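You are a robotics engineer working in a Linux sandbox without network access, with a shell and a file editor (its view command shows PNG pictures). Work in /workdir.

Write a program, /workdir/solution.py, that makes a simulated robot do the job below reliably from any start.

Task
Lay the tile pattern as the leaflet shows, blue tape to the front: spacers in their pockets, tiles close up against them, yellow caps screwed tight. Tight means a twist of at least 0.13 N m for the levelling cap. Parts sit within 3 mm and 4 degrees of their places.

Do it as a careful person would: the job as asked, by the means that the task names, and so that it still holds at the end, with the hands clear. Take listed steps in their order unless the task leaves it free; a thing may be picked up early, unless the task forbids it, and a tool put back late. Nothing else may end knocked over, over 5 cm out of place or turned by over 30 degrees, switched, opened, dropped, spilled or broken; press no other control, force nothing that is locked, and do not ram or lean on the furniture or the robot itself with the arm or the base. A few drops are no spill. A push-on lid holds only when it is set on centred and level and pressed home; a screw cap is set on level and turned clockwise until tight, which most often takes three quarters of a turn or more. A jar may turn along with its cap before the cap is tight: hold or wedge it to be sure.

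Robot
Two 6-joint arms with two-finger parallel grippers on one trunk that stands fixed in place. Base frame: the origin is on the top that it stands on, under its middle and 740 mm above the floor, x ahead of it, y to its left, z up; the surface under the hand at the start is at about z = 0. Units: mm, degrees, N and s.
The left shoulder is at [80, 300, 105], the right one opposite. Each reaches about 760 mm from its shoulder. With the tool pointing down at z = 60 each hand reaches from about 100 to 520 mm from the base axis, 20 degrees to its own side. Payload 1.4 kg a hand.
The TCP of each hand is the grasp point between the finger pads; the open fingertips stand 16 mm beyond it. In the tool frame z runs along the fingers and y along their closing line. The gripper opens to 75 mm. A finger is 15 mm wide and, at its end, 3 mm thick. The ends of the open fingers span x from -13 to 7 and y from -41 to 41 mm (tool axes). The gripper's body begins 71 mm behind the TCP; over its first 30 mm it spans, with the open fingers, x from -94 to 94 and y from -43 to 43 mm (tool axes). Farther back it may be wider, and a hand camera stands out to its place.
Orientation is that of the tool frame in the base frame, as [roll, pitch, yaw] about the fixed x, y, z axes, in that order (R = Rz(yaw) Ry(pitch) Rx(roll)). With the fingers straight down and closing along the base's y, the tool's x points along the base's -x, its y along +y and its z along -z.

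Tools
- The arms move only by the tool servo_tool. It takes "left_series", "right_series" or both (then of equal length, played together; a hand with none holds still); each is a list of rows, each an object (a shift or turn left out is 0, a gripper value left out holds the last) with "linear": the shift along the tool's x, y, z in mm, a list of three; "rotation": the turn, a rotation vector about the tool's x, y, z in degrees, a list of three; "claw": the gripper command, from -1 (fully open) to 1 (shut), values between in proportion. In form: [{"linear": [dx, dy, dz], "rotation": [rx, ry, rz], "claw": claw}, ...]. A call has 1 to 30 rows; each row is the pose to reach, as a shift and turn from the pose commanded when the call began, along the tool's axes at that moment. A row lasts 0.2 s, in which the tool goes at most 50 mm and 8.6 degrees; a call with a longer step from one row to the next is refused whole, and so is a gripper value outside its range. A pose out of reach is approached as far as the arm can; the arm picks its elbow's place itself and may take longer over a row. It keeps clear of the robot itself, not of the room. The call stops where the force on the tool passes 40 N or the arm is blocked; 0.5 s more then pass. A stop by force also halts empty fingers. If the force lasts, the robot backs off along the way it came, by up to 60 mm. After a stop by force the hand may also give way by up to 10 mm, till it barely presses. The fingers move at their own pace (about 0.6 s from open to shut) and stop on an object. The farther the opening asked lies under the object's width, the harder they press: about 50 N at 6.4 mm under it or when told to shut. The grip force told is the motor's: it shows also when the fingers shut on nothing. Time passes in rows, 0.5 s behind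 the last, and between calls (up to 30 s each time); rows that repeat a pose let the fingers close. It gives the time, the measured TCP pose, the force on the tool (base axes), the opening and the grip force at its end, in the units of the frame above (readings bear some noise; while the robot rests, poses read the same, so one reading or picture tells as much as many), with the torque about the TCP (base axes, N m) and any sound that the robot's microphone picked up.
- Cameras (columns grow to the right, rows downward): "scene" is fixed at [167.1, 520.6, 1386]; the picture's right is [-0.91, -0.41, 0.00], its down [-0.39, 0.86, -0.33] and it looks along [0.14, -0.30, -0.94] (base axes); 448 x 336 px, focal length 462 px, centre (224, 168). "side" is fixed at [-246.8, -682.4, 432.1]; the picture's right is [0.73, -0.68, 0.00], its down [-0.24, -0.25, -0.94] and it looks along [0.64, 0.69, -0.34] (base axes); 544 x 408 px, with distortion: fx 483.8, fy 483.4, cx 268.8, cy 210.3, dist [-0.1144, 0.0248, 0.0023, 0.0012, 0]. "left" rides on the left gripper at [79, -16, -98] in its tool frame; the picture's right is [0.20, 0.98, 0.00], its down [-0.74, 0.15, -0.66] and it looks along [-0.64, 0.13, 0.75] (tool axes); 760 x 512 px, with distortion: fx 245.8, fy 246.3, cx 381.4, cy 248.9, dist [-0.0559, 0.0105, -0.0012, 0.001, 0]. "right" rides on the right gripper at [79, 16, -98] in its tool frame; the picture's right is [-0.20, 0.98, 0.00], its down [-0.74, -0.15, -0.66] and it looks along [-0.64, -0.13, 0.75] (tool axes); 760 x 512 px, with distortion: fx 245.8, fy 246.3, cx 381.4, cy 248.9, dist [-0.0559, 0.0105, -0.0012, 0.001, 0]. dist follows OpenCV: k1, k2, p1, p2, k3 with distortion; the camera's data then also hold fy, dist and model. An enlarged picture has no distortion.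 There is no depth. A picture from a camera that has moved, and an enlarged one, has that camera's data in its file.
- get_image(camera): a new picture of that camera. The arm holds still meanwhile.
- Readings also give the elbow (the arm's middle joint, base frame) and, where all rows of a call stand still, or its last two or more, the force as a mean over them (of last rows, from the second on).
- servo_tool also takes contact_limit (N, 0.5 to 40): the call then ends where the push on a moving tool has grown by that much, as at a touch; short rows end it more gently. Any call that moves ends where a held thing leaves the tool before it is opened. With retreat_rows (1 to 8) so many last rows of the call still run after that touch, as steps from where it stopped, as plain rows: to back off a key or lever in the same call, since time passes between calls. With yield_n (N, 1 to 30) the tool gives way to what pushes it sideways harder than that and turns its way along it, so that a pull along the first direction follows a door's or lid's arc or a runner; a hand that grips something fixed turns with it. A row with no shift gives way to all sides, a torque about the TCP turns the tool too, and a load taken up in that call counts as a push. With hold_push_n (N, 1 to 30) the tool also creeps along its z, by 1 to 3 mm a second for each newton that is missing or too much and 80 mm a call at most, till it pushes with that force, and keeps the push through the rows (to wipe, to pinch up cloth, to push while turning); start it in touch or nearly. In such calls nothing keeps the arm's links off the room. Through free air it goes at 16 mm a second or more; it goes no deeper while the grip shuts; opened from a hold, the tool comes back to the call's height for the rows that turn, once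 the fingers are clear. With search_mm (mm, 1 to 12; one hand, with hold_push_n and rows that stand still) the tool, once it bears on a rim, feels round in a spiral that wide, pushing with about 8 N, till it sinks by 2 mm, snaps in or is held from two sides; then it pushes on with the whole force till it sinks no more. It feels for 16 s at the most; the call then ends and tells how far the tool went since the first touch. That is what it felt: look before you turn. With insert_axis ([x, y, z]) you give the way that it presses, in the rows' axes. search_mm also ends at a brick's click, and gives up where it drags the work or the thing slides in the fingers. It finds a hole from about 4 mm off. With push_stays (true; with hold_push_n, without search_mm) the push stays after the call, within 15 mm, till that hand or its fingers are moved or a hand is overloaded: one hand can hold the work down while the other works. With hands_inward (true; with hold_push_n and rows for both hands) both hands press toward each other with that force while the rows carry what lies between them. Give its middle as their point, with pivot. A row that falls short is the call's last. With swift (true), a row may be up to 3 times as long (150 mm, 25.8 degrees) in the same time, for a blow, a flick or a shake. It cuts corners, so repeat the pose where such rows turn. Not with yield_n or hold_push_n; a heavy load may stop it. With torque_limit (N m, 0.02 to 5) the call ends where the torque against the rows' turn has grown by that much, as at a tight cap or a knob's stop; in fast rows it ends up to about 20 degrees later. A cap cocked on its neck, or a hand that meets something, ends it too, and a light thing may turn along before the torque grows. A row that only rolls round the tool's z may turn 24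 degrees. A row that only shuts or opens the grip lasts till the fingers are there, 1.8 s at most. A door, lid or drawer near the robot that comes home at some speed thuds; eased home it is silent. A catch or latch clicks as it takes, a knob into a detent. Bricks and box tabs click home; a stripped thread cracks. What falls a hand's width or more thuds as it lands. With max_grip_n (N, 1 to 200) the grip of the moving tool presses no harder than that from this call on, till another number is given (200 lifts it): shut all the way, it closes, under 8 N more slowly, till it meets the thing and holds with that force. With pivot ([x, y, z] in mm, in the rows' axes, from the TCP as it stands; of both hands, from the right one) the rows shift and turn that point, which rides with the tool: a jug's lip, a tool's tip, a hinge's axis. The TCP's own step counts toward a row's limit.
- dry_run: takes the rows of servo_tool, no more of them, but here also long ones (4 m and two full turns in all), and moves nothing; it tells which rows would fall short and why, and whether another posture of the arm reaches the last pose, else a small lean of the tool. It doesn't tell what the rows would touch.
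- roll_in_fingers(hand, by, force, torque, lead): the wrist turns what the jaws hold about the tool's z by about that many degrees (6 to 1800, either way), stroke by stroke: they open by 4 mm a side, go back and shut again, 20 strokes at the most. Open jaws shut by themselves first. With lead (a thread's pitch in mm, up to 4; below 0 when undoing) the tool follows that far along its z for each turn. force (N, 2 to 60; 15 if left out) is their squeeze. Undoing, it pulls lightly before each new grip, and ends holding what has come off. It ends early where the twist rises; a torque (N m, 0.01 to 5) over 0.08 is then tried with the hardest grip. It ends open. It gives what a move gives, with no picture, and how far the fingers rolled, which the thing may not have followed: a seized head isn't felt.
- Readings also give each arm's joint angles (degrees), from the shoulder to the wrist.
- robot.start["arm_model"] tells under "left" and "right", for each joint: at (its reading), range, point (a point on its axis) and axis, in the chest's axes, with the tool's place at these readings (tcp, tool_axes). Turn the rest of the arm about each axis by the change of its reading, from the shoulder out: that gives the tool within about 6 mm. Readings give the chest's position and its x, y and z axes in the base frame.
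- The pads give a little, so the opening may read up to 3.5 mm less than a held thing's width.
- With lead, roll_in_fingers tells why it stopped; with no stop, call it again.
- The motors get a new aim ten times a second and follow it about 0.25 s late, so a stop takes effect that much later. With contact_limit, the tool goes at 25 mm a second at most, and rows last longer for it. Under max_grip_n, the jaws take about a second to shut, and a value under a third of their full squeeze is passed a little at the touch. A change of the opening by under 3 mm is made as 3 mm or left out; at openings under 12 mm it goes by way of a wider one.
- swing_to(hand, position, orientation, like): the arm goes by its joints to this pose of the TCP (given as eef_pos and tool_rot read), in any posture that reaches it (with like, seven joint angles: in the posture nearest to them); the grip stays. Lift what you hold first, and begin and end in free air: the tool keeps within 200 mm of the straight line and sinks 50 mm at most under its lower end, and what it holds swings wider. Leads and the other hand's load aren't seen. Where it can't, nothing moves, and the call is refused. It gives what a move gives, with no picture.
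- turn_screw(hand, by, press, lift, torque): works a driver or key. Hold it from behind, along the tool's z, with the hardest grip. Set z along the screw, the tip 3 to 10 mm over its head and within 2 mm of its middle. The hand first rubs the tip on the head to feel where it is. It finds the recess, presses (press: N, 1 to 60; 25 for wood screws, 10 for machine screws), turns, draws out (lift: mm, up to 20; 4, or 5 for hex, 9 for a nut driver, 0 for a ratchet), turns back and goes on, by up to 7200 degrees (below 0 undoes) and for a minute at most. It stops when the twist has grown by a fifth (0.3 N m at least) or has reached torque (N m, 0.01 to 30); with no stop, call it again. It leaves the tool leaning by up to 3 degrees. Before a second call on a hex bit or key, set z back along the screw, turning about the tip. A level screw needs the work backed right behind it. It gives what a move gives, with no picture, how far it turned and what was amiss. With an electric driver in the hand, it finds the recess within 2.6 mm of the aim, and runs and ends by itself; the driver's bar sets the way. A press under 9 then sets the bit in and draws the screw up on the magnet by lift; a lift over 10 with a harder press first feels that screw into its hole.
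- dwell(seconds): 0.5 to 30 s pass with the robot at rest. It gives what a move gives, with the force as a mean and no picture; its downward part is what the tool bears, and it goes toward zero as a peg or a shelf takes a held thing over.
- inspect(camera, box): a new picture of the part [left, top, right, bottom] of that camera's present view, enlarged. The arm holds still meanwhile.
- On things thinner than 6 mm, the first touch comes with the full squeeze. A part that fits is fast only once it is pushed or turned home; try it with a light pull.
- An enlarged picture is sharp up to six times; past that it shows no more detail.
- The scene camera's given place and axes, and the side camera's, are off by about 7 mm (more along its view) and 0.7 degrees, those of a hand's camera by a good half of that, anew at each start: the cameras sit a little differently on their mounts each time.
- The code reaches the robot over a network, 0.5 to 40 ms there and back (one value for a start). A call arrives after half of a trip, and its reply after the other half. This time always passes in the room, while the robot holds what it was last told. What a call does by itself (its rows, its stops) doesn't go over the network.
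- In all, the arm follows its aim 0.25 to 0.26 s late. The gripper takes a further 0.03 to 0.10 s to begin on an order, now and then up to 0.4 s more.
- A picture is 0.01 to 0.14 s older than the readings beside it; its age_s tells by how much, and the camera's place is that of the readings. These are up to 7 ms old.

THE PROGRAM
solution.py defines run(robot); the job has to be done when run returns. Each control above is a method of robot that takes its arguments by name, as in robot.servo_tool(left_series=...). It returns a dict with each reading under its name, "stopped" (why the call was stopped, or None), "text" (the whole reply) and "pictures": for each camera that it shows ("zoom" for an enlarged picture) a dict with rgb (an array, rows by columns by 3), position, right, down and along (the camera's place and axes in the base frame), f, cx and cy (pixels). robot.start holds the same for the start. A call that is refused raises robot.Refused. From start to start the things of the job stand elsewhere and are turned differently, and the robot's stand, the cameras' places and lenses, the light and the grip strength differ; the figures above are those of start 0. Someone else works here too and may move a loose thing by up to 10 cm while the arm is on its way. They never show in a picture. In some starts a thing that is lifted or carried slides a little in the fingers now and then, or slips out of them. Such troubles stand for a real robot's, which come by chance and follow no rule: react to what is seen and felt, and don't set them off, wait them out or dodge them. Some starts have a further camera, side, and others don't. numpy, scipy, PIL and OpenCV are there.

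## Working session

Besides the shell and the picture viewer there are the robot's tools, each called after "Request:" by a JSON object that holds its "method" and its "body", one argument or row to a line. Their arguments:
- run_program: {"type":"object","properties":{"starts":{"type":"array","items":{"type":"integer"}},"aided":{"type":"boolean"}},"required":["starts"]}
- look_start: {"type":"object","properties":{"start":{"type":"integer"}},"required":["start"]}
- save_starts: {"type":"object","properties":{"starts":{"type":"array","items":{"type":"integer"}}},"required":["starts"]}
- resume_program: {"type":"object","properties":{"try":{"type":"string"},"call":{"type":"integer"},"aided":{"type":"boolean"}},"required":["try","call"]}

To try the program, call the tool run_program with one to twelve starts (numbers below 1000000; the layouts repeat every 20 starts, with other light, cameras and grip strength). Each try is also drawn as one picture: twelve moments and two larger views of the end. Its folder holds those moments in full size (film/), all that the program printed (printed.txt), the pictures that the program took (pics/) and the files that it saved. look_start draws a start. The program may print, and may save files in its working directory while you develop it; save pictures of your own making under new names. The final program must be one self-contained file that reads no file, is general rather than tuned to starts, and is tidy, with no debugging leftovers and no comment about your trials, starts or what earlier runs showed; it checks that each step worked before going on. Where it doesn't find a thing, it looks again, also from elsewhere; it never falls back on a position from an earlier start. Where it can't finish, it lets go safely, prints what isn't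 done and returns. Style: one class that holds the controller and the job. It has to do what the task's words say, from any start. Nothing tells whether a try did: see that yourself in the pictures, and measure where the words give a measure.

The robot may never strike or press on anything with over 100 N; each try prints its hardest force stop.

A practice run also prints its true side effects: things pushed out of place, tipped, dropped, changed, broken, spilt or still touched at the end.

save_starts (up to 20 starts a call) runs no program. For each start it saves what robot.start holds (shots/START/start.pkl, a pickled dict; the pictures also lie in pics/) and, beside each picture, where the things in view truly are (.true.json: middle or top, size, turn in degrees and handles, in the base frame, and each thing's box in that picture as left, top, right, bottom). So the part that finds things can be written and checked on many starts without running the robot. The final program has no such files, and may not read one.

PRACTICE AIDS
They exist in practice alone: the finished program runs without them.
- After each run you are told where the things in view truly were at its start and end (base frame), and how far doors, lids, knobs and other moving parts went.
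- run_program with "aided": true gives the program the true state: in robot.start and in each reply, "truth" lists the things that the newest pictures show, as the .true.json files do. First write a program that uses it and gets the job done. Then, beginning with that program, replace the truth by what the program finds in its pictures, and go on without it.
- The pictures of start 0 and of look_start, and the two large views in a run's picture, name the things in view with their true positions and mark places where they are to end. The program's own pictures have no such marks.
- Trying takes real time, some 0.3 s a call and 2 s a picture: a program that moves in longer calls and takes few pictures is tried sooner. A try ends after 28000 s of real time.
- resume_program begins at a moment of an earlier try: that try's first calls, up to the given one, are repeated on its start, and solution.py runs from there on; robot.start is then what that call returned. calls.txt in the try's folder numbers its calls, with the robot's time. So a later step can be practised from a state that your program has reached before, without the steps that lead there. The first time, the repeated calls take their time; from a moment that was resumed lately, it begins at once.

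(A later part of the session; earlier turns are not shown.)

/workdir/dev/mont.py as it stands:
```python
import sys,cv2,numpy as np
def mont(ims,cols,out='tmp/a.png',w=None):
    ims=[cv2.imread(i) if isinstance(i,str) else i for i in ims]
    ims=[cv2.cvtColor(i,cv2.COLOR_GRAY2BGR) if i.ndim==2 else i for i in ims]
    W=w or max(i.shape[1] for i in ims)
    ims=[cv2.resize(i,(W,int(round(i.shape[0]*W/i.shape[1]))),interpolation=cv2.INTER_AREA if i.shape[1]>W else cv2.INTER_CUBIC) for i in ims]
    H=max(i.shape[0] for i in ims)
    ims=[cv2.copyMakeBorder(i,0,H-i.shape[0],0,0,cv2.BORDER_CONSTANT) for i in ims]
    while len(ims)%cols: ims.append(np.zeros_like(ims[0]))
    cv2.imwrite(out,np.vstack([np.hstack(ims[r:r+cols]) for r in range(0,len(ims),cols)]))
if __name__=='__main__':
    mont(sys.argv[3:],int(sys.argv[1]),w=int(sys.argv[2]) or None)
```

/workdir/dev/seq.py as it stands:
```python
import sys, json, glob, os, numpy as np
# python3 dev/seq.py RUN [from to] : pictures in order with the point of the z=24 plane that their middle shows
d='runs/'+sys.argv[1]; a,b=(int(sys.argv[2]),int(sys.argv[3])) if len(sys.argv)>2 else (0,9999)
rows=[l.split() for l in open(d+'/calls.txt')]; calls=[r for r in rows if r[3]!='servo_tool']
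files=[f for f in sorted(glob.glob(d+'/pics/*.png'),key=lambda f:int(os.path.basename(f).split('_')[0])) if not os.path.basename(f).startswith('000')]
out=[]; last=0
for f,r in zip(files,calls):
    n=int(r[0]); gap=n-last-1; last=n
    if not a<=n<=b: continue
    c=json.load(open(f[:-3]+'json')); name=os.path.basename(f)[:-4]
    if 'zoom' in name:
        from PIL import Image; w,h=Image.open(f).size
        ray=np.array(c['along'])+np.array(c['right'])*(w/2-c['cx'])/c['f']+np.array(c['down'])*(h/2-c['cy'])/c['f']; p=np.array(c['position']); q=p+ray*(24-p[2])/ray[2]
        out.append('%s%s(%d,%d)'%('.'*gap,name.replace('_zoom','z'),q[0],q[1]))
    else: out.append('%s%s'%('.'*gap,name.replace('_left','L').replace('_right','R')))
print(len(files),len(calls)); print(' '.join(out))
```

Request:
{"method": "run_program", "body": {
  "starts": [600,601,602,603,604,605,606,607,608,609,616,618],
  "aided": false
}}

```text
start 600: the program ran to its end; ended at 1322 s after 703 calls; force stops 0; side effects: none; picture: runs/034_start600/film.png
truly, at the start (base frame, mm): backer board middle [370.0, 40.0, 23.0], turned -90.0 degrees; glazed tile middle [370.0, 425.0, 23.0], turned -90.0 degrees; glazed tile middle [265.0, 295.0, 23.0], turned -90.0 degrees; glazed tile middle [370.0, -215.0, 23.0], turned -90.0 degrees; glazed tile middle [475.0, 295.0, 23.0], turned -90.0 degrees; glazed tile middle [475.0, -215.0, 23.0], turned -90.0 degrees; glazed tile middle [265.0, 425.0, 23.0], turned -90.0 degrees; glazed tile middle [265.0, -215.0, 23.0], turned -90.0 degrees; glazed tile middle [370.0, 295.0, 23.0], turned -90.0 degrees; glazed tile middle [475.0, 425.0, 23.0], turned -90.0 degrees; levelling spacer middle [250.0, -310.0, 32.0], turned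 -90.0 degrees; levelling spacer middle [330.0, -310.0, 32.0], turned -90.0 degrees; levelling spacer middle [410.0, -310.0, 32.0], turned -90.0 degrees; levelling spacer middle [490.0, -310.0, 32.0], turned -90.0 degrees; levelling cap middle [250.0, -372.0, 24.0], turned -90.0 degrees; levelling cap middle [328.0, -390.0, 24.0], turned -78.0 degrees
truly, at the end (base frame, mm): backer board middle [370.0, 40.0, 23.0], turned -90.0 degrees; glazed tile middle [316.0, 145.0, 29.0], turned 90.0 degrees; glazed tile middle [425.0, 144.0, 29.0], turned 90.0 degrees; glazed tile middle [316.0, -64.0, 29.0], turned 90.0 degrees; glazed tile middle [370.0, 144.0, 29.0], turned 90.0 degrees; glazed tile middle [425.0, -64.0, 29.0], turned 91.0 degrees; glazed tile middle [425.0, 40.0, 29.0], turned 91.0 degrees; glazed tile middle [315.0, 40.0, 29.0], turned 90.0 degrees; glazed tile middle [371.0, -64.0, 29.0], turned 91.0 degrees; glazed tile middle [370.0, 40.0, 29.0], turned 91.0 degrees; levelling spacer middle [397.0, -12.0, 41.0], turned -1.0 degrees; levelling spacer middle [343.0, -12.0, 41.0], turned 178.0 degrees; levelling spacer middle [343.0, 92.0, 41.0], turned 178.0 degrees; levelling spacer middle [397.0, 92.0, 41.0], turned -92.0 degrees; levelling cap middle [397.0, -12.0, 46.0], turned -174.0 degrees; levelling cap middle [397.0, 92.0, 46.0], turned 49.0 degrees
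All parts are home and the caps are tight.

start 601: the program ran to its end; ended at 1721 s after 975 calls; force stops 0; side effects: none; picture: runs/034_start601/film.png
truly, at the start (base frame, mm): backer board middle [344.0, -53.0, 23.0], turned 85.0 degrees; glazed tile middle [370.0, 325.0, 23.0], turned -90.0 degrees; glazed tile middle [265.0, 195.0, 23.0], turned -90.0 degrees; glazed tile middle [370.0, -315.0, 23.0], turned -90.0 degrees; glazed tile middle [475.0, 195.0, 23.0], turned -90.0 degrees; glazed tile middle [475.0, -315.0, 23.0], turned -90.0 degrees; glazed tile middle [265.0, 325.0, 23.0], turned -90.0 degrees; glazed tile middle [265.0, -315.0, 23.0], turned -90.0 degrees; glazed tile middle [370.0, 195.0, 23.0], turned -90.0 degrees; glazed tile middle [475.0, 325.0, 23.0], turned -90.0 degrees; levelling spacer middle [236.0, -401.0, 32.0], turned -32.0 degrees; levelling spacer middle [330.0, -410.0, 32.0], turned -90.0 degrees; levelling spacer middle [392.0, -397.0, 32.0], turned -136.0 degrees; levelling spacer middle [490.0, -410.0, 32.0], turned -90.0 degrees; levelling cap middle [250.0, -472.0, 24.0], turned -90.0 degrees; levelling cap middle [330.0, -472.0, 24.0], turned -90.0 degrees
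truly, at the end (base frame, mm): backer board middle [344.0, -53.0, 23.0], turned 85.0 degrees; glazed tile middle [389.0, -161.0, 29.0], turned -95.0 degrees; glazed tile middle [399.0, -58.0, 29.0], turned -94.0 degrees; glazed tile middle [298.0, 55.0, 29.0], turned -94.0 degrees; glazed tile middle [281.0, -153.0, 29.0], turned -95.0 degrees; glazed tile middle [344.0, -53.0, 29.0], turned -94.0 degrees; glazed tile middle [353.0, 51.0, 29.0], turned -95.0 degrees; glazed tile middle [336.0, -157.0, 29.0], turned -95.0 degrees; glazed tile middle [290.0, -49.0, 29.0], turned -95.0 degrees; glazed tile middle [407.0, 46.0, 29.0], turned -94.0 degrees; levelling spacer middle [376.0, -3.0, 41.0], turned 85.0 degrees; levelling spacer middle [313.0, -103.0, 41.0], turned -6.0 degrees; levelling spacer middle [367.0, -107.0, 41.0], turned -96.0 degrees; levelling spacer middle [321.0, 1.0, 41.0], turned 83.0 degrees; levelling cap middle [321.0, 1.0, 46.0], turned 3.0 degrees; levelling cap middle [376.0, -3.0, 46.0], turned 166.0 degrees
Setback: the spacer is not where it was
Setback: the spacer does not sit in its place
Setback: the spacer does not go down
Setback: the spacer does not sit in its place
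Setback: the spacer does not sit in its place
Setback: the spacer does not go down
Setback: the spacer is not where it was
All parts are home and the caps are tight.

start 602: the program ran to its end; ended at 1516 s after 824 calls; force stops 0; side effects: none; picture: runs/034_start602/film.png
truly, at the start (base frame, mm): backer board middle [370.0, 40.0, 23.0], turned -90.0 degrees; glazed tile middle [370.0, 425.0, 23.0], turned -90.0 degrees; glazed tile middle [265.0, 295.0, 23.0], turned -90.0 degrees; glazed tile middle [370.0, -215.0, 23.0], turned -90.0 degrees; glazed tile middle [475.0, 295.0, 23.0], turned -90.0 degrees; glazed tile middle [475.0, -215.0, 23.0], turned -90.0 degrees; glazed tile middle [265.0, 425.0, 23.0], turned -90.0 degrees; glazed tile middle [265.0, -215.0, 23.0], turned -90.0 degrees; glazed tile middle [370.0, 295.0, 23.0], turned -90.0 degrees; glazed tile middle [475.0, 425.0, 23.0], turned -90.0 degrees; levelling spacer middle [250.0, -310.0, 32.0], turned -90.0 degrees; levelling spacer middle [330.0, -310.0, 32.0], turned -90.0 degrees; levelling spacer middle [393.0, -293.0, 32.0], turned -109.0 degrees; levelling spacer middle [490.0, -310.0, 32.0], turned -90.0 degrees; levelling cap middle [250.0, -372.0, 24.0], turned -90.0 degrees; levelling cap middle [330.0, -372.0, 24.0], turned -90.0 degrees
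truly, at the end (base frame, mm): backer board middle [370.0, 40.0, 23.0], turned -90.0 degrees; glazed tile middle [370.0, -64.0, 29.0], turned 90.0 degrees; glazed tile middle [425.0, 144.0, 29.0], turned 90.0 degrees; glazed tile middle [315.0, -64.0, 29.0], turned 90.0 degrees; glazed tile middle [370.0, 144.0, 29.0], turned 90.0 degrees; glazed tile middle [425.0, -65.0, 29.0], turned 90.0 degrees; glazed tile middle [316.0, 145.0, 29.0], turned 90.0 degrees; glazed tile middle [315.0, 40.0, 29.0], turned 90.0 degrees; glazed tile middle [425.0, 40.0, 29.0], turned 90.0 degrees; glazed tile middle [370.0, 40.0, 29.0], turned 90.0 degrees; levelling spacer middle [343.0, -12.0, 41.0], turned 178.0 degrees; levelling spacer middle [397.0, -12.0, 41.0], turned 89.0 degrees; levelling spacer middle [398.0, 92.0, 41.0], turned -91.0 degrees; levelling spacer middle [343.0, 92.0, 41.0], turned -2.0 degrees; levelling cap middle [397.0, -12.0, 46.0], turned 20.0 degrees; levelling cap middle [343.0, -12.0, 46.0], turned -178.0 degrees
Setback: the hand is held up
Setback: the hand is held up
Setback: the cap is not where it was
All parts are home and the caps are tight.

start 603: the program ran to its end; ended at 1417 s after 753 calls; force stops 0; side effects: none; picture: runs/034_start603/film.png
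truly, at the start (base frame, mm): backer board middle [357.0, 119.0, 23.0], turned -89.0 degrees; glazed tile middle [352.0, 504.0, 23.0], turned -89.0 degrees; glazed tile middle [249.0, 373.0, 23.0], turned -89.0 degrees; glazed tile middle [359.0, -136.0, 23.0], turned -89.0 degrees; glazed tile middle [459.0, 375.0, 23.0], turned -89.0 degrees; glazed tile middle [464.0, -135.0, 23.0], turned -89.0 degrees; glazed tile middle [247.0, 503.0, 23.0], turned -89.0 degrees; glazed tile middle [254.0, -137.0, 23.0], turned -89.0 degrees; glazed tile middle [354.0, 374.0, 23.0], turned -89.0 degrees; glazed tile middle [457.0, 505.0, 23.0], turned -89.0 degrees; levelling spacer middle [240.0, -232.0, 32.0], turned -89.0 degrees; levelling spacer middle [330.0, -243.0, 32.0], turned 172.0 degrees; levelling spacer middle [400.0, -230.0, 32.0], turned -89.0 degrees; levelling spacer middle [493.0, -235.0, 32.0], turned -23.0 degrees; levelling cap middle [229.0, -306.0, 24.0], turned 138.0 degrees; levelling cap middle [321.0, -293.0, 24.0], turned -89.0 degrees
truly, at the end (base frame, mm): backer board middle [356.0, 119.0, 23.0], turned -89.0 degrees; glazed tile middle [357.0, 15.0, 29.0], turned 91.0 degrees; glazed tile middle [410.0, 224.0, 29.0], turned 91.0 degrees; glazed tile middle [303.0, 14.0, 29.0], turned -89.0 degrees; glazed tile middle [355.0, 223.0, 29.0], turned 91.0 degrees; glazed tile middle [412.0, 15.0, 29.0], turned -89.0 degrees; glazed tile middle [411.0, 120.0, 29.0], turned 90.0 degrees; glazed tile middle [301.0, 119.0, 29.0], turned -89.0 degrees; glazed tile middle [301.0, 223.0, 29.0], turned 91.0 degrees; glazed tile middle [356.0, 120.0, 29.0], turned 90.0 degrees; levelling spacer middle [384.0, 67.0, 41.0], turned -1.0 degrees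; levelling spacer middle [383.0, 171.0, 41.0], turned 89.0 degrees; levelling spacer middle [330.0, 67.0, 41.0], turned -1.0 degrees; levelling spacer middle [329.0, 171.0, 41.0], turned -90.0 degrees; levelling cap middle [384.0, 67.0, 46.0], turned -94.0 degrees; levelling cap middle [330.0, 67.0, 46.0], turned 8.0 degrees
All parts are home and the caps are tight.

start 604: the program ran to its end; ended at 1287 s after 668 calls; force stops 0; side effects: none; picture: runs/034_start604/film.png
truly, at the start (base frame, mm): backer board middle [320.0, 90.0, 23.0], turned -90.0 degrees; glazed tile middle [320.0, 475.0, 23.0], turned -90.0 degrees; glazed tile middle [215.0, 345.0, 23.0], turned -90.0 degrees; glazed tile middle [320.0, -165.0, 23.0], turned -90.0 degrees; glazed tile middle [425.0, 345.0, 23.0], turned -90.0 degrees; glazed tile middle [425.0, -165.0, 23.0], turned -90.0 degrees; glazed tile middle [215.0, 475.0, 23.0], turned -90.0 degrees; glazed tile middle [215.0, -165.0, 23.0], turned -90.0 degrees; glazed tile middle [320.0, 345.0, 23.0], turned -90.0 degrees; glazed tile middle [425.0, 475.0, 23.0], turned -90.0 degrees; levelling spacer middle [216.0, -261.0, 32.0], turned 22.0 degrees; levelling spacer middle [280.0, -260.0, 32.0], turned -90.0 degrees; levelling spacer middle [360.0, -260.0, 32.0], turned -90.0 degrees; levelling spacer middle [456.0, -260.0, 32.0], turned 170.0 degrees; levelling cap middle [200.0, -322.0, 24.0], turned -90.0 degrees; levelling cap middle [280.0, -322.0, 24.0], turned -90.0 degrees
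truly, at the end (base frame, mm): backer board middle [320.0, 90.0, 23.0], turned -90.0 degrees; glazed tile middle [320.0, -14.0, 29.0], turned 90.0 degrees; glazed tile middle [374.0, 194.0, 29.0], turned 91.0 degrees; glazed tile middle [265.0, -14.0, 29.0], turned -90.0 degrees; glazed tile middle [320.0, 194.0, 29.0], turned 90.0 degrees; glazed tile middle [376.0, -15.0, 29.0], turned 90.0 degrees; glazed tile middle [375.0, 89.0, 29.0], turned 91.0 degrees; glazed tile middle [266.0, 90.0, 29.0], turned -90.0 degrees; glazed tile middle [266.0, 194.0, 29.0], turned 90.0 degrees; glazed tile middle [320.0, 90.0, 29.0], turned 91.0 degrees; levelling spacer middle [347.0, 38.0, 41.0], turned -92.0 degrees; levelling spacer middle [347.0, 142.0, 41.0], turned -91.0 degrees; levelling spacer middle [293.0, 38.0, 41.0], turned 179.0 degrees; levelling spacer middle [293.0, 142.0, 41.0], turned 90.0 degrees; levelling cap middle [347.0, 38.0, 46.0], turned -72.0 degrees; levelling cap middle [347.0, 142.0, 46.0], turned 50.0 degrees
All parts are home and the caps are tight.

start 605: the program ran to its end; ended at 1323 s after 703 calls; force stops 0; side effects: none; picture: runs/034_start605/film.png
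truly, at the start (base frame, mm): backer board middle [370.0, 40.0, 23.0], turned -90.0 degrees; glazed tile middle [370.0, 425.0, 23.0], turned -90.0 degrees; glazed tile middle [265.0, 295.0, 23.0], turned -90.0 degrees; glazed tile middle [370.0, -215.0, 23.0], turned -90.0 degrees; glazed tile middle [475.0, 295.0, 23.0], turned -90.0 degrees; glazed tile middle [475.0, -215.0, 23.0], turned -90.0 degrees; glazed tile middle [265.0, 425.0, 23.0], turned -90.0 degrees; glazed tile middle [265.0, -215.0, 23.0], turned -90.0 degrees; glazed tile middle [370.0, 295.0, 23.0], turned -90.0 degrees; glazed tile middle [475.0, 425.0, 23.0], turned -90.0 degrees; levelling spacer middle [250.0, -310.0, 32.0], turned -90.0 degrees; levelling spacer middle [330.0, -310.0, 32.0], turned -90.0 degrees; levelling spacer middle [410.0, -310.0, 32.0], turned -90.0 degrees; levelling spacer middle [490.0, -310.0, 32.0], turned -90.0 degrees; levelling cap middle [235.0, -391.0, 24.0], turned -148.0 degrees; levelling cap middle [330.0, -372.0, 24.0], turned -90.0 degrees
truly, at the end (base frame, mm): backer board middle [370.0, 40.0, 23.0], turned -90.0 degrees; glazed tile middle [369.0, -64.0, 29.0], turned 90.0 degrees; glazed tile middle [424.0, 144.0, 29.0], turned 90.0 degrees; glazed tile middle [315.0, -64.0, 29.0], turned 90.0 degrees; glazed tile middle [370.0, 144.0, 29.0], turned 90.0 degrees; glazed tile middle [423.0, -65.0, 29.0], turned 90.0 degrees; glazed tile middle [316.0, 144.0, 29.0], turned 90.0 degrees; glazed tile middle [315.0, 40.0, 29.0], turned -90.0 degrees; glazed tile middle [426.0, 40.0, 29.0], turned 92.0 degrees; glazed tile middle [370.0, 40.0, 29.0], turned 91.0 degrees; levelling spacer middle [397.0, -12.0, 41.0], turned -1.0 degrees;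 levelling spacer middle [343.0, -12.0, 41.0], turned 178.0 degrees; levelling spacer middle [343.0, 92.0, 41.0], turned 179.0 degrees; levelling spacer middle [397.0, 92.0, 41.0], turned -92.0 degrees; levelling cap middle [397.0, -12.0, 46.0], turned 143.0 degrees; levelling cap middle [343.0, -12.0, 46.0], turned -178.0 degrees
Setback: stopped in row 5 (right hand): the held thing left the tool; the commanded pose is now the measured one
All parts are home and the caps are tight.

start 606: the program ran to its end; ended at 1324 s after 722 calls; force stops 0; side effects: none; picture: runs/034_start606/film.png
truly, at the start (base frame, mm): backer board middle [370.0, 40.0, 23.0], turned -90.0 degrees; glazed tile middle [370.0, 425.0, 23.0], turned -90.0 degrees; glazed tile middle [265.0, 295.0, 23.0], turned -90.0 degrees; glazed tile middle [370.0, -215.0, 23.0], turned -90.0 degrees; glazed tile middle [475.0, 295.0, 23.0], turned -90.0 degrees; glazed tile middle [475.0, -215.0, 23.0], turned -90.0 degrees; glazed tile middle [265.0, 425.0, 23.0], turned -90.0 degrees; glazed tile middle [265.0, -215.0, 23.0], turned -90.0 degrees; glazed tile middle [370.0, 295.0, 23.0], turned -90.0 degrees; glazed tile middle [475.0, 425.0, 23.0], turned -90.0 degrees; levelling spacer middle [250.0, -310.0, 32.0], turned -90.0 degrees; levelling spacer middle [331.0, -296.0, 32.0], turned 140.0 degrees; levelling spacer middle [398.0, -297.0, 32.0], turned -126.0 degrees; levelling spacer middle [490.0, -310.0, 32.0], turned -90.0 degrees; levelling cap middle [250.0, -372.0, 24.0], turned -90.0 degrees; levelling cap middle [330.0, -372.0, 24.0], turned -90.0 degrees
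truly, at the end (base frame, mm): backer board middle [370.0, 40.0, 23.0], turned -90.0 degrees; glazed tile middle [370.0, -64.0, 29.0], turned 90.0 degrees; glazed tile middle [425.0, 144.0, 29.0], turned 90.0 degrees; glazed tile middle [316.0, -64.0, 29.0], turned 90.0 degrees; glazed tile middle [371.0, 144.0, 29.0], turned 90.0 degrees; glazed tile middle [423.0, -65.0, 29.0], turned 90.0 degrees; glazed tile middle [425.0, 40.0, 29.0], turned 91.0 degrees; glazed tile middle [316.0, 40.0, 29.0], turned 90.0 degrees; glazed tile middle [317.0, 144.0, 29.0], turned 90.0 degrees; glazed tile middle [370.0, 40.0, 29.0], turned 91.0 degrees; levelling spacer middle [397.0, -12.0, 41.0], turned 89.0 degrees; levelling spacer middle [343.0, 92.0, 41.0], turned -2.0 degrees; levelling spacer middle [397.0, 92.0, 41.0], turned -92.0 degrees; levelling cap middle [397.0, -12.0, 46.0], turned -59.0 degrees; levelling cap middle [343.0, -12.0, 46.0], turned -172.0 degrees; levelling cap middle [343.0, 92.0, 46.0], turned 2.0 degrees
All parts are home and the caps are tight.

start 607: the program ran to its end; ended at 1307 s after 711 calls; force stops 0; side effects: none; picture: runs/034_start607/film.png
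truly, at the start (base frame, mm): backer board middle [370.0, 40.0, 23.0], turned -90.0 degrees; glazed tile middle [370.0, 425.0, 23.0], turned -90.0 degrees; glazed tile middle [265.0, 295.0, 23.0], turned -90.0 degrees; glazed tile middle [370.0, -215.0, 23.0], turned -90.0 degrees; glazed tile middle [475.0, 295.0, 23.0], turned -90.0 degrees; glazed tile middle [475.0, -215.0, 23.0], turned -90.0 degrees; glazed tile middle [265.0, 425.0, 23.0], turned -90.0 degrees; glazed tile middle [265.0, -215.0, 23.0], turned -90.0 degrees; glazed tile middle [370.0, 295.0, 23.0], turned -90.0 degrees; glazed tile middle [475.0, 425.0, 23.0], turned -90.0 degrees; levelling spacer middle [250.0, -310.0, 32.0], turned -90.0 degrees; levelling spacer middle [330.0, -310.0, 32.0], turned -90.0 degrees; levelling spacer middle [410.0, -310.0, 32.0], turned -90.0 degrees; levelling spacer middle [509.0, -315.0, 32.0], turned 74.0 degrees; levelling cap middle [250.0, -372.0, 24.0], turned -90.0 degrees; levelling cap middle [313.0, -371.0, 24.0], turned -135.0 degrees
truly, at the end (base frame, mm): backer board middle [370.0, 40.0, 23.0], turned -90.0 degrees; glazed tile middle [317.0, 144.0, 29.0], turned 90.0 degrees; glazed tile middle [425.0, 144.0, 29.0], turned 90.0 degrees; glazed tile middle [316.0, -64.0, 29.0], turned 90.0 degrees; glazed tile middle [370.0, 144.0, 29.0], turned 90.0 degrees; glazed tile middle [425.0, -65.0, 29.0], turned 90.0 degrees; glazed tile middle [370.0, -64.0, 29.0], turned 91.0 degrees; glazed tile middle [316.0, 40.0, 29.0], turned 90.0 degrees; glazed tile middle [425.0, 39.0, 29.0], turned 91.0 degrees; glazed tile middle [370.0, 39.0, 29.0], turned 91.0 degrees; levelling spacer middle [343.0, -12.0, 41.0], turned 179.0 degrees; levelling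 spacer middle [397.0, -13.0, 41.0], turned 179.0 degrees; levelling spacer middle [397.0, 92.0, 41.0], turned -92.0 degrees; levelling spacer middle [343.0, 92.0, 41.0], turned 89.0 degrees; levelling cap middle [397.0, -13.0, 46.0], turned -45.0 degrees; levelling cap middle [397.0, 92.0, 46.0], turned -12.0 degrees
All parts are home and the caps are tight.

start 608: the program ran to its end; ended at 1392 s after 740 calls; force stops 0; side effects: none; picture: runs/034_start608/film.png
truly, at the start (base frame, mm): backer board middle [320.0, 90.0, 23.0], turned -90.0 degrees; glazed tile middle [320.0, 475.0, 23.0], turned -90.0 degrees; glazed tile middle [215.0, 345.0, 23.0], turned -90.0 degrees; glazed tile middle [320.0, -165.0, 23.0], turned -90.0 degrees; glazed tile middle [425.0, 345.0, 23.0], turned -90.0 degrees; glazed tile middle [425.0, -165.0, 23.0], turned -90.0 degrees; glazed tile middle [215.0, 475.0, 23.0], turned -90.0 degrees; glazed tile middle [215.0, -165.0, 23.0], turned -90.0 degrees; glazed tile middle [320.0, 345.0, 23.0], turned -90.0 degrees; glazed tile middle [425.0, 475.0, 23.0], turned -90.0 degrees; levelling spacer middle [200.0, -260.0, 32.0], turned -90.0 degrees; levelling spacer middle [280.0, -260.0, 32.0], turned -90.0 degrees; levelling spacer middle [360.0, -260.0, 32.0], turned -90.0 degrees; levelling spacer middle [440.0, -260.0, 32.0], turned -90.0 degrees; levelling cap middle [200.0, -322.0, 24.0], turned -90.0 degrees; levelling cap middle [261.0, -313.0, 24.0], turned 31.0 degrees
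truly, at the end (base frame, mm): backer board middle [320.0, 90.0, 23.0], turned -90.0 degrees; glazed tile middle [374.0, 90.0, 29.0], turned 90.0 degrees; glazed tile middle [374.0, 194.0, 29.0], turned 91.0 degrees; glazed tile middle [265.0, -14.0, 29.0], turned -90.0 degrees; glazed tile middle [321.0, 194.0, 29.0], turned 90.0 degrees; glazed tile middle [374.0, -15.0, 29.0], turned 90.0 degrees; glazed tile middle [321.0, -14.0, 29.0], turned 92.0 degrees; glazed tile middle [266.0, 90.0, 29.0], turned -90.0 degrees; glazed tile middle [266.0, 194.0, 29.0], turned 90.0 degrees; glazed tile middle [320.0, 90.0, 29.0], turned 90.0 degrees; levelling spacer middle [293.0, 38.0, 41.0], turned -91.0 degrees; levelling spacer middle [347.0, 142.0, 41.0], turned -91.0 degrees; levelling spacer middle [347.0, 38.0, 41.0], turned -180.0 degrees; levelling spacer middle [293.0, 142.0, 41.0], turned -92.0 degrees; levelling cap middle [347.0, 38.0, 46.0], turned -95.0 degrees; levelling cap middle [293.0, 38.0, 46.0], turned -51.0 degrees
Setback: stopped in row 4 (right hand): the held thing left the tool; the commanded pose is now the measured one
All parts are home and the caps are tight.

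start 609: the program ran to its end; ended at 1420 s after 741 calls; force stops 0; side effects: none; picture: runs/034_start609/film.png
truly, at the start (base frame, mm): backer board middle [320.0, -60.0, 23.0], turned -90.0 degrees; glazed tile middle [320.0, 325.0, 23.0], turned -90.0 degrees; glazed tile middle [215.0, 195.0, 23.0], turned -90.0 degrees; glazed tile middle [320.0, -315.0, 23.0], turned -90.0 degrees; glazed tile middle [425.0, 195.0, 23.0], turned -90.0 degrees; glazed tile middle [425.0, -315.0, 23.0], turned -90.0 degrees; glazed tile middle [215.0, 325.0, 23.0], turned -90.0 degrees; glazed tile middle [215.0, -315.0, 23.0], turned -90.0 degrees; glazed tile middle [320.0, 195.0, 23.0], turned -90.0 degrees; glazed tile middle [425.0, 325.0, 23.0], turned -90.0 degrees; levelling spacer middle [200.0, -410.0, 32.0], turned -90.0 degrees; levelling spacer middle [280.0, -410.0, 32.0], turned -90.0 degrees; levelling spacer middle [360.0, -410.0, 32.0], turned -90.0 degrees; levelling spacer middle [440.0, -410.0, 32.0], turned -90.0 degrees; levelling cap middle [200.0, -472.0, 24.0], turned -90.0 degrees; levelling cap middle [261.0, -468.0, 24.0], turned 85.0 degrees
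truly, at the end (base frame, mm): backer board middle [320.0, -60.0, 23.0], turned -90.0 degrees; glazed tile middle [320.0, -164.0, 29.0], turned 90.0 degrees; glazed tile middle [375.0, 44.0, 29.0], turned 91.0 degrees; glazed tile middle [266.0, -164.0, 29.0], turned -90.0 degrees; glazed tile middle [320.0, 45.0, 29.0], turned 90.0 degrees; glazed tile middle [374.0, -164.0, 29.0], turned 90.0 degrees; glazed tile middle [375.0, -60.0, 29.0], turned -91.0 degrees; glazed tile middle [265.0, -60.0, 29.0], turned 91.0 degrees; glazed tile middle [267.0, 45.0, 29.0], turned 90.0 degrees; glazed tile middle [320.0, -59.0, 29.0], turned 90.0 degrees; levelling spacer middle [347.0, -112.0, 41.0], turned 178.0 degrees; levelling spacer middle [293.0, -112.0, 41.0], turned 180.0 degrees; levelling spacer middle [293.0, -8.0, 41.0], turned 179.0 degrees; levelling spacer middle [347.0, -8.0, 41.0], turned 178.0 degrees; levelling cap middle [347.0, -112.0, 46.0], turned -171.0 degrees; levelling cap middle [293.0, -112.0, 46.0], turned 3.0 degrees
Setback: the spacer is not where it was
Setback: stopped in row 7 (left hand): the held thing left the tool; the commanded pose is now the measured one
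Setback: the hand is held up
Setback: stopped in row 10 (right hand): the held thing left the tool; the commanded pose is now the measured one
All parts are home and the caps are tight.

start 616: the program ran to its end; ended at 1359 s after 712 calls; force stops 0; side effects: none; picture: runs/034_start616/film.png
truly, at the start (base frame, mm): backer board middle [340.0, 33.0, 23.0], turned 96.0 degrees; glazed tile middle [370.0, 425.0, 23.0], turned -90.0 degrees; glazed tile middle [265.0, 295.0, 23.0], turned -90.0 degrees; glazed tile middle [370.0, -215.0, 23.0], turned -90.0 degrees; glazed tile middle [475.0, 295.0, 23.0], turned -90.0 degrees; glazed tile middle [475.0, -215.0, 23.0], turned -90.0 degrees; glazed tile middle [265.0, 425.0, 23.0], turned -90.0 degrees; glazed tile middle [265.0, -215.0, 23.0], turned -90.0 degrees; glazed tile middle [370.0, 295.0, 23.0], turned -90.0 degrees; glazed tile middle [475.0, 425.0, 23.0], turned -90.0 degrees; levelling spacer middle [250.0, -310.0, 32.0], turned -90.0 degrees; levelling spacer middle [330.0, -310.0, 32.0], turned -90.0 degrees; levelling spacer middle [410.0, -310.0, 32.0], turned -90.0 degrees; levelling spacer middle [510.0, -319.0, 32.0], turned -96.0 degrees; levelling cap middle [250.0, -372.0, 24.0], turned -90.0 degrees; levelling cap middle [330.0, -372.0, 24.0], turned -90.0 degrees
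truly, at the end (base frame, mm): backer board middle [340.0, 33.0, 23.0], turned 96.0 degrees; glazed tile middle [329.0, 137.0, 29.0], turned -84.0 degrees; glazed tile middle [394.0, 38.0, 29.0], turned -83.0 degrees; glazed tile middle [340.0, 32.0, 29.0], turned -83.0 degrees; glazed tile middle [296.0, -77.0, 29.0], turned 96.0 degrees; glazed tile middle [275.0, 131.0, 29.0], turned -84.0 degrees; glazed tile middle [406.0, -65.0, 29.0], turned 97.0 degrees; glazed tile middle [351.0, -71.0, 29.0], turned -84.0 degrees; glazed tile middle [286.0, 27.0, 29.0], turned -84.0 degrees; glazed tile middle [383.0, 142.0, 29.0], turned -84.0 degrees; levelling spacer middle [308.0, 82.0, 41.0], turned 4.0 degrees; levelling spacer middle [319.0, -22.0, 41.0], turned 5.0 degrees; levelling spacer middle [373.0, -16.0, 41.0], turned 5.0 degrees; levelling spacer middle [361.0, 88.0, 41.0], turned -176.0 degrees; levelling cap middle [308.0, 82.0, 46.0], turned 13.0 degrees; levelling cap middle [361.0, 88.0, 46.0], turned 7.0 degrees
Setback: stopped in row 9 (left hand): the held thing left the tool; the commanded pose is now the measured one
All parts are home and the caps are tight.

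start 618: the program ran to its end; ended at 1433 s after 782 calls; force stops 0; side effects: none; picture: runs/034_start618/film.png
truly, at the start (base frame, mm): backer board middle [370.0, 40.0, 23.0], turned -90.0 degrees; glazed tile middle [370.0, 425.0, 23.0], turned -90.0 degrees; glazed tile middle [265.0, 295.0, 23.0], turned -90.0 degrees; glazed tile middle [370.0, -215.0, 23.0], turned -90.0 degrees; glazed tile middle [475.0, 295.0, 23.0], turned -90.0 degrees; glazed tile middle [475.0, -215.0, 23.0], turned -90.0 degrees; glazed tile middle [265.0, 425.0, 23.0], turned -90.0 degrees; glazed tile middle [265.0, -215.0, 23.0], turned -90.0 degrees; glazed tile middle [370.0, 295.0, 23.0], turned -90.0 degrees; glazed tile middle [475.0, 425.0, 23.0], turned -90.0 degrees; levelling spacer middle [236.0, -298.0, 32.0], turned 106.0 degrees; levelling spacer middle [330.0, -310.0, 32.0], turned -90.0 degrees; levelling spacer middle [410.0, -310.0, 32.0], turned -90.0 degrees; levelling spacer middle [490.0, -310.0, 32.0], turned -90.0 degrees; levelling cap middle [245.0, -381.0, 24.0], turned 171.0 degrees; levelling cap middle [330.0, -372.0, 24.0], turned -90.0 degrees
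truly, at the end (base frame, mm): backer board middle [370.0, 40.0, 23.0], turned -90.0 degrees; glazed tile middle [370.0, -64.0, 29.0], turned 91.0 degrees; glazed tile middle [425.0, 144.0, 29.0], turned 90.0 degrees; glazed tile middle [316.0, -64.0, 29.0], turned 90.0 degrees; glazed tile middle [371.0, 144.0, 29.0], turned 90.0 degrees; glazed tile middle [424.0, -64.0, 29.0], turned 90.0 degrees; glazed tile middle [425.0, 40.0, 29.0], turned 90.0 degrees; glazed tile middle [316.0, 40.0, 29.0], turned 90.0 degrees; glazed tile middle [316.0, 145.0, 29.0], turned 90.0 degrees; glazed tile middle [371.0, 40.0, 29.0], turned 90.0 degrees; levelling spacer middle [397.0, -12.0, 41.0], turned -1.0 degrees; levelling spacer middle [343.0, -12.0, 41.0], turned 178.0 degrees; levelling spacer middle [343.0, 92.0, 41.0], turned -2.0 degrees; levelling spacer middle [398.0, 92.0, 41.0], turned 179.0 degrees; levelling cap middle [397.0, -12.0, 46.0], turned -69.0 degrees; levelling cap middle [343.0, -12.0, 46.0], turned -175.0 degrees
Setback: the board is not where it was
Setback: stopped in row 6 (left hand): the held thing left the tool; the commanded pose is now the measured one
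All parts are home and the caps are tight.
```

```bash
cd /workdir; cat dev/ends.py | head -30; python3 dev/ends.py 034 600:370,40,-90 601:344,-53,85 602:370,40,-90 603:357,119,-89 604:320,90,-90 605:370,40,-90 606:370,40,-90 607:370,40,-90 608:320,90,-90 609:320,-60,-90 616:340,33,96 618:370,40,-90; python3 dev/seq.py 034_start601 70 420
```

```text
import sys, json, glob, numpy as np, cv2
from PIL import Image, ImageDraw
# python3 dev/ends.py RUN start:x,y,yaw ...   -> last film frame, rectified to the board (tape at the bottom)
run=sys.argv[1]; tiles=[]
for a in sys.argv[2:]:
    s,p=a.split(':'); x,y,yaw=map(float,p.split(','))
    d=f'runs/{run}_start{s}'; cam=json.load(open(d+'/pics/000_scene.json'))
    im=np.array(Image.open(sorted(glob.glob(d+'/film/11_*.png'))[0]).convert('RGB'))
    k=400/336; u,v=np.meshgrid(np.linspace(-200,200,400),np.linspace(150,-150,300)); c,sn=np.cos(np.radians(yaw)),np.sin(np.radians(yaw))
    P=np.dstack([x+c*u-sn*v,y+sn*u+c*v,33+0*u])-cam['position']
    z=P@cam['along']; px=(P@cam['right']/z*cam['f'])*k+320; py=(P@cam['down']/z*cam['f'])*k+200
    o=Image.fromarray(cv2.remap(im,px.astype('f'),py.astype('f'),cv2.INTER_CUBIC)); ImageDraw.Draw(o).text((4,4),s,fill=(0,0,255)); tiles.append(np.array(o))
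while len(tiles)%4: tiles.append(0*tiles[0])
Image.fromarray(np.vstack([np.hstack(tiles[i:i+4]) for i in range(0,len(tiles),4)])).save('tmp/a.png')
296 296
.087R ..091L .093L ..097R .099R ..103L .106L .108L .110L .113L .115L .117L .120L .122L .124L .127L .129L .131L .134L .136L ..140z(394,-390) ...144R 145z(353,-83) .....152R 153z(356,-86) ...157R 158z(359,-89) .160z(493,-405) ..164R 165z(451,-445) 166z(490,-351) 167z(462,-354) 168z(511,-327) .170R 171z(441,-352) 172z(496,-342) 173z(423,-275) 175z(455,-340) .177z(333,-415) ...182R 183z(318,-78) ....188R 189z(315,-84) .191z(239,-399) ....197R 198z(360,23) ......205R 206z(364,19) ......214R 215z(364,21) .......223R 224z(367,13) ...229z(368,-13) ...233L 234z(359,-16) .......242L 243z(362,-16) ......251L 252z(361,-11) ......259L 260z(361,-15) ......268L 269z(359,-13) .......277z(368,-12) ...281L 282z(358,-20) .....289L 290z(363,-15) ...294L 295z(366,-14) ...299z(371,18) ...304R 305z(370,24) ....310R 311z(372,15) .313z(397,-396) ...317R 318z(306,26) .....325R 326z(308,22) ......333R 334z(306,23) .....340R 341z(312,19) ...346z(314,-8) ...350L 351z(305,-12) ......358L 359z(309,-9) ......367L 368z(310,-8) ......375L 376z(310,-8) ......383L 384z(308,-10) .......393z(314,-7) ...397R 398z(316,8) .400z(320,-3) ...405R 406z(337,11) ....411R 412z(329,9) .414z(274,-333) ...418R 419z(348,-147) .....425R 426z(343,-166) ..430z(268,348) ...434L 435z(364,40) ........444L 445z(359,58) ..449z(484,-334) ...453R 454z(356,-44) ......461R 462z(349,-60) .464z(380,-333)
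```

View /workdir/tmp/a.png

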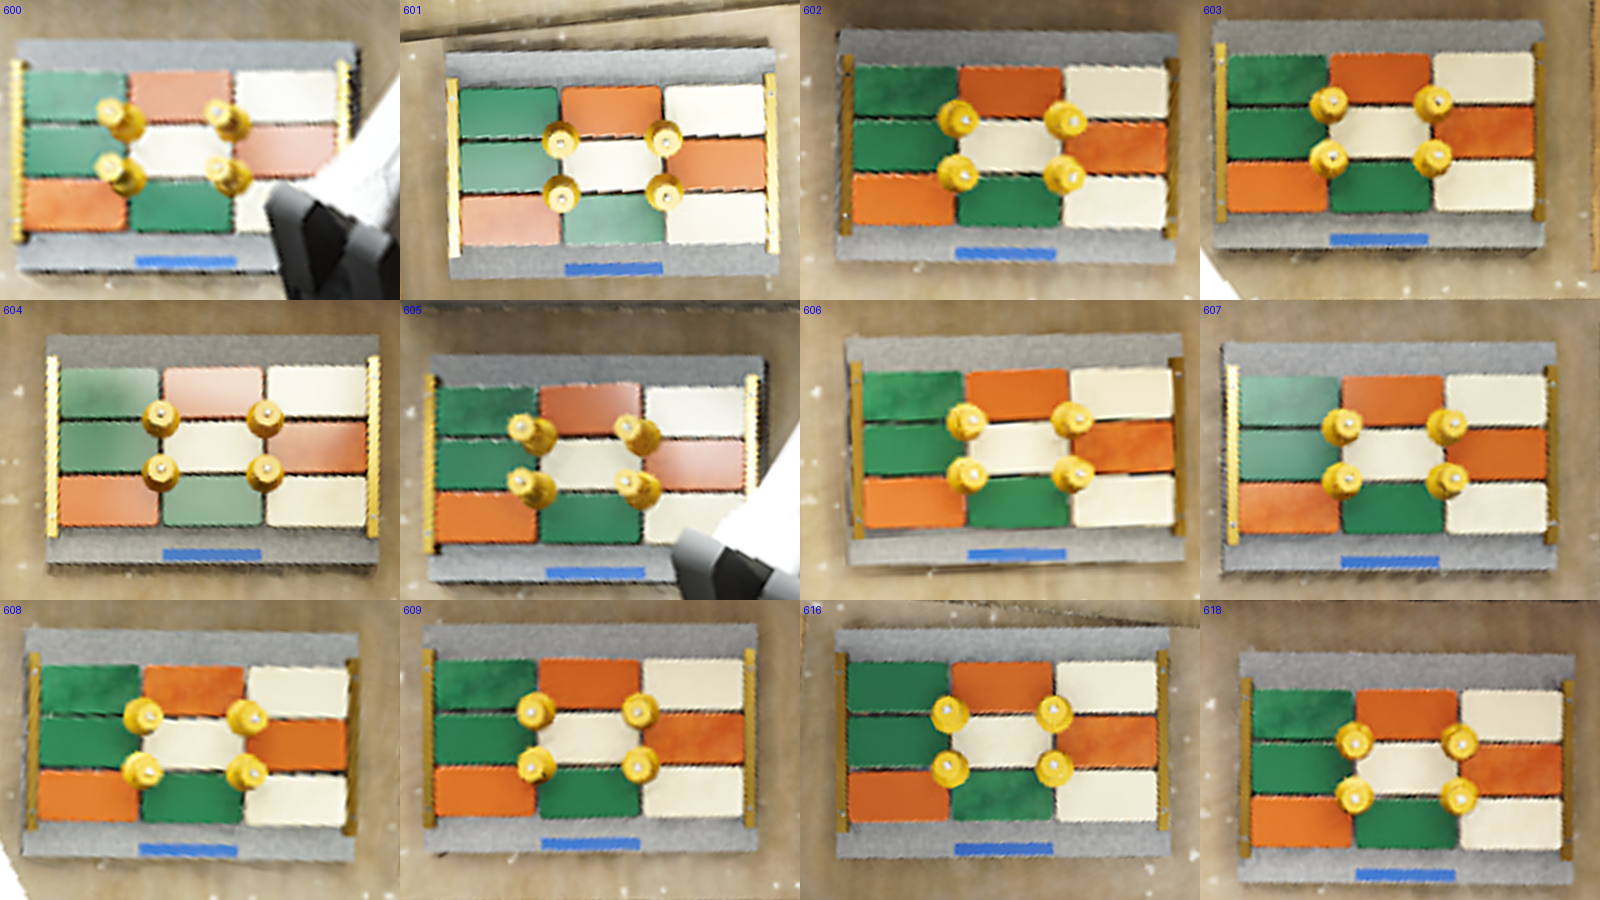

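```bash
cd /workdir/runs/034_start601/pics && python3 /workdir/dev/mont.py 3 530 198_zoom.png 206_zoom.png 215_zoom.png 224_zoom.png 229_zoom.png 234_zoom.png 243_zoom.png 260_zoom.png 277_zoom.png 282_zoom.png 295_zoom.png 305_zoom.png 2>&1 | tail -1; ls tmp 2>/dev/null; cd /workdir; python3 dev/mont.py 3 530 $(for n in 198 206 215 224 229 234 243 260 277 282 295 305; do echo runs/034_start601/pics/${n}_zoom.png; done); sed -n 1,3p runs/034_start601/calls.txt
```

```text
1 2.2 s servo_tool
2 4.7 s servo_tool
3 4.7 s get_image
```

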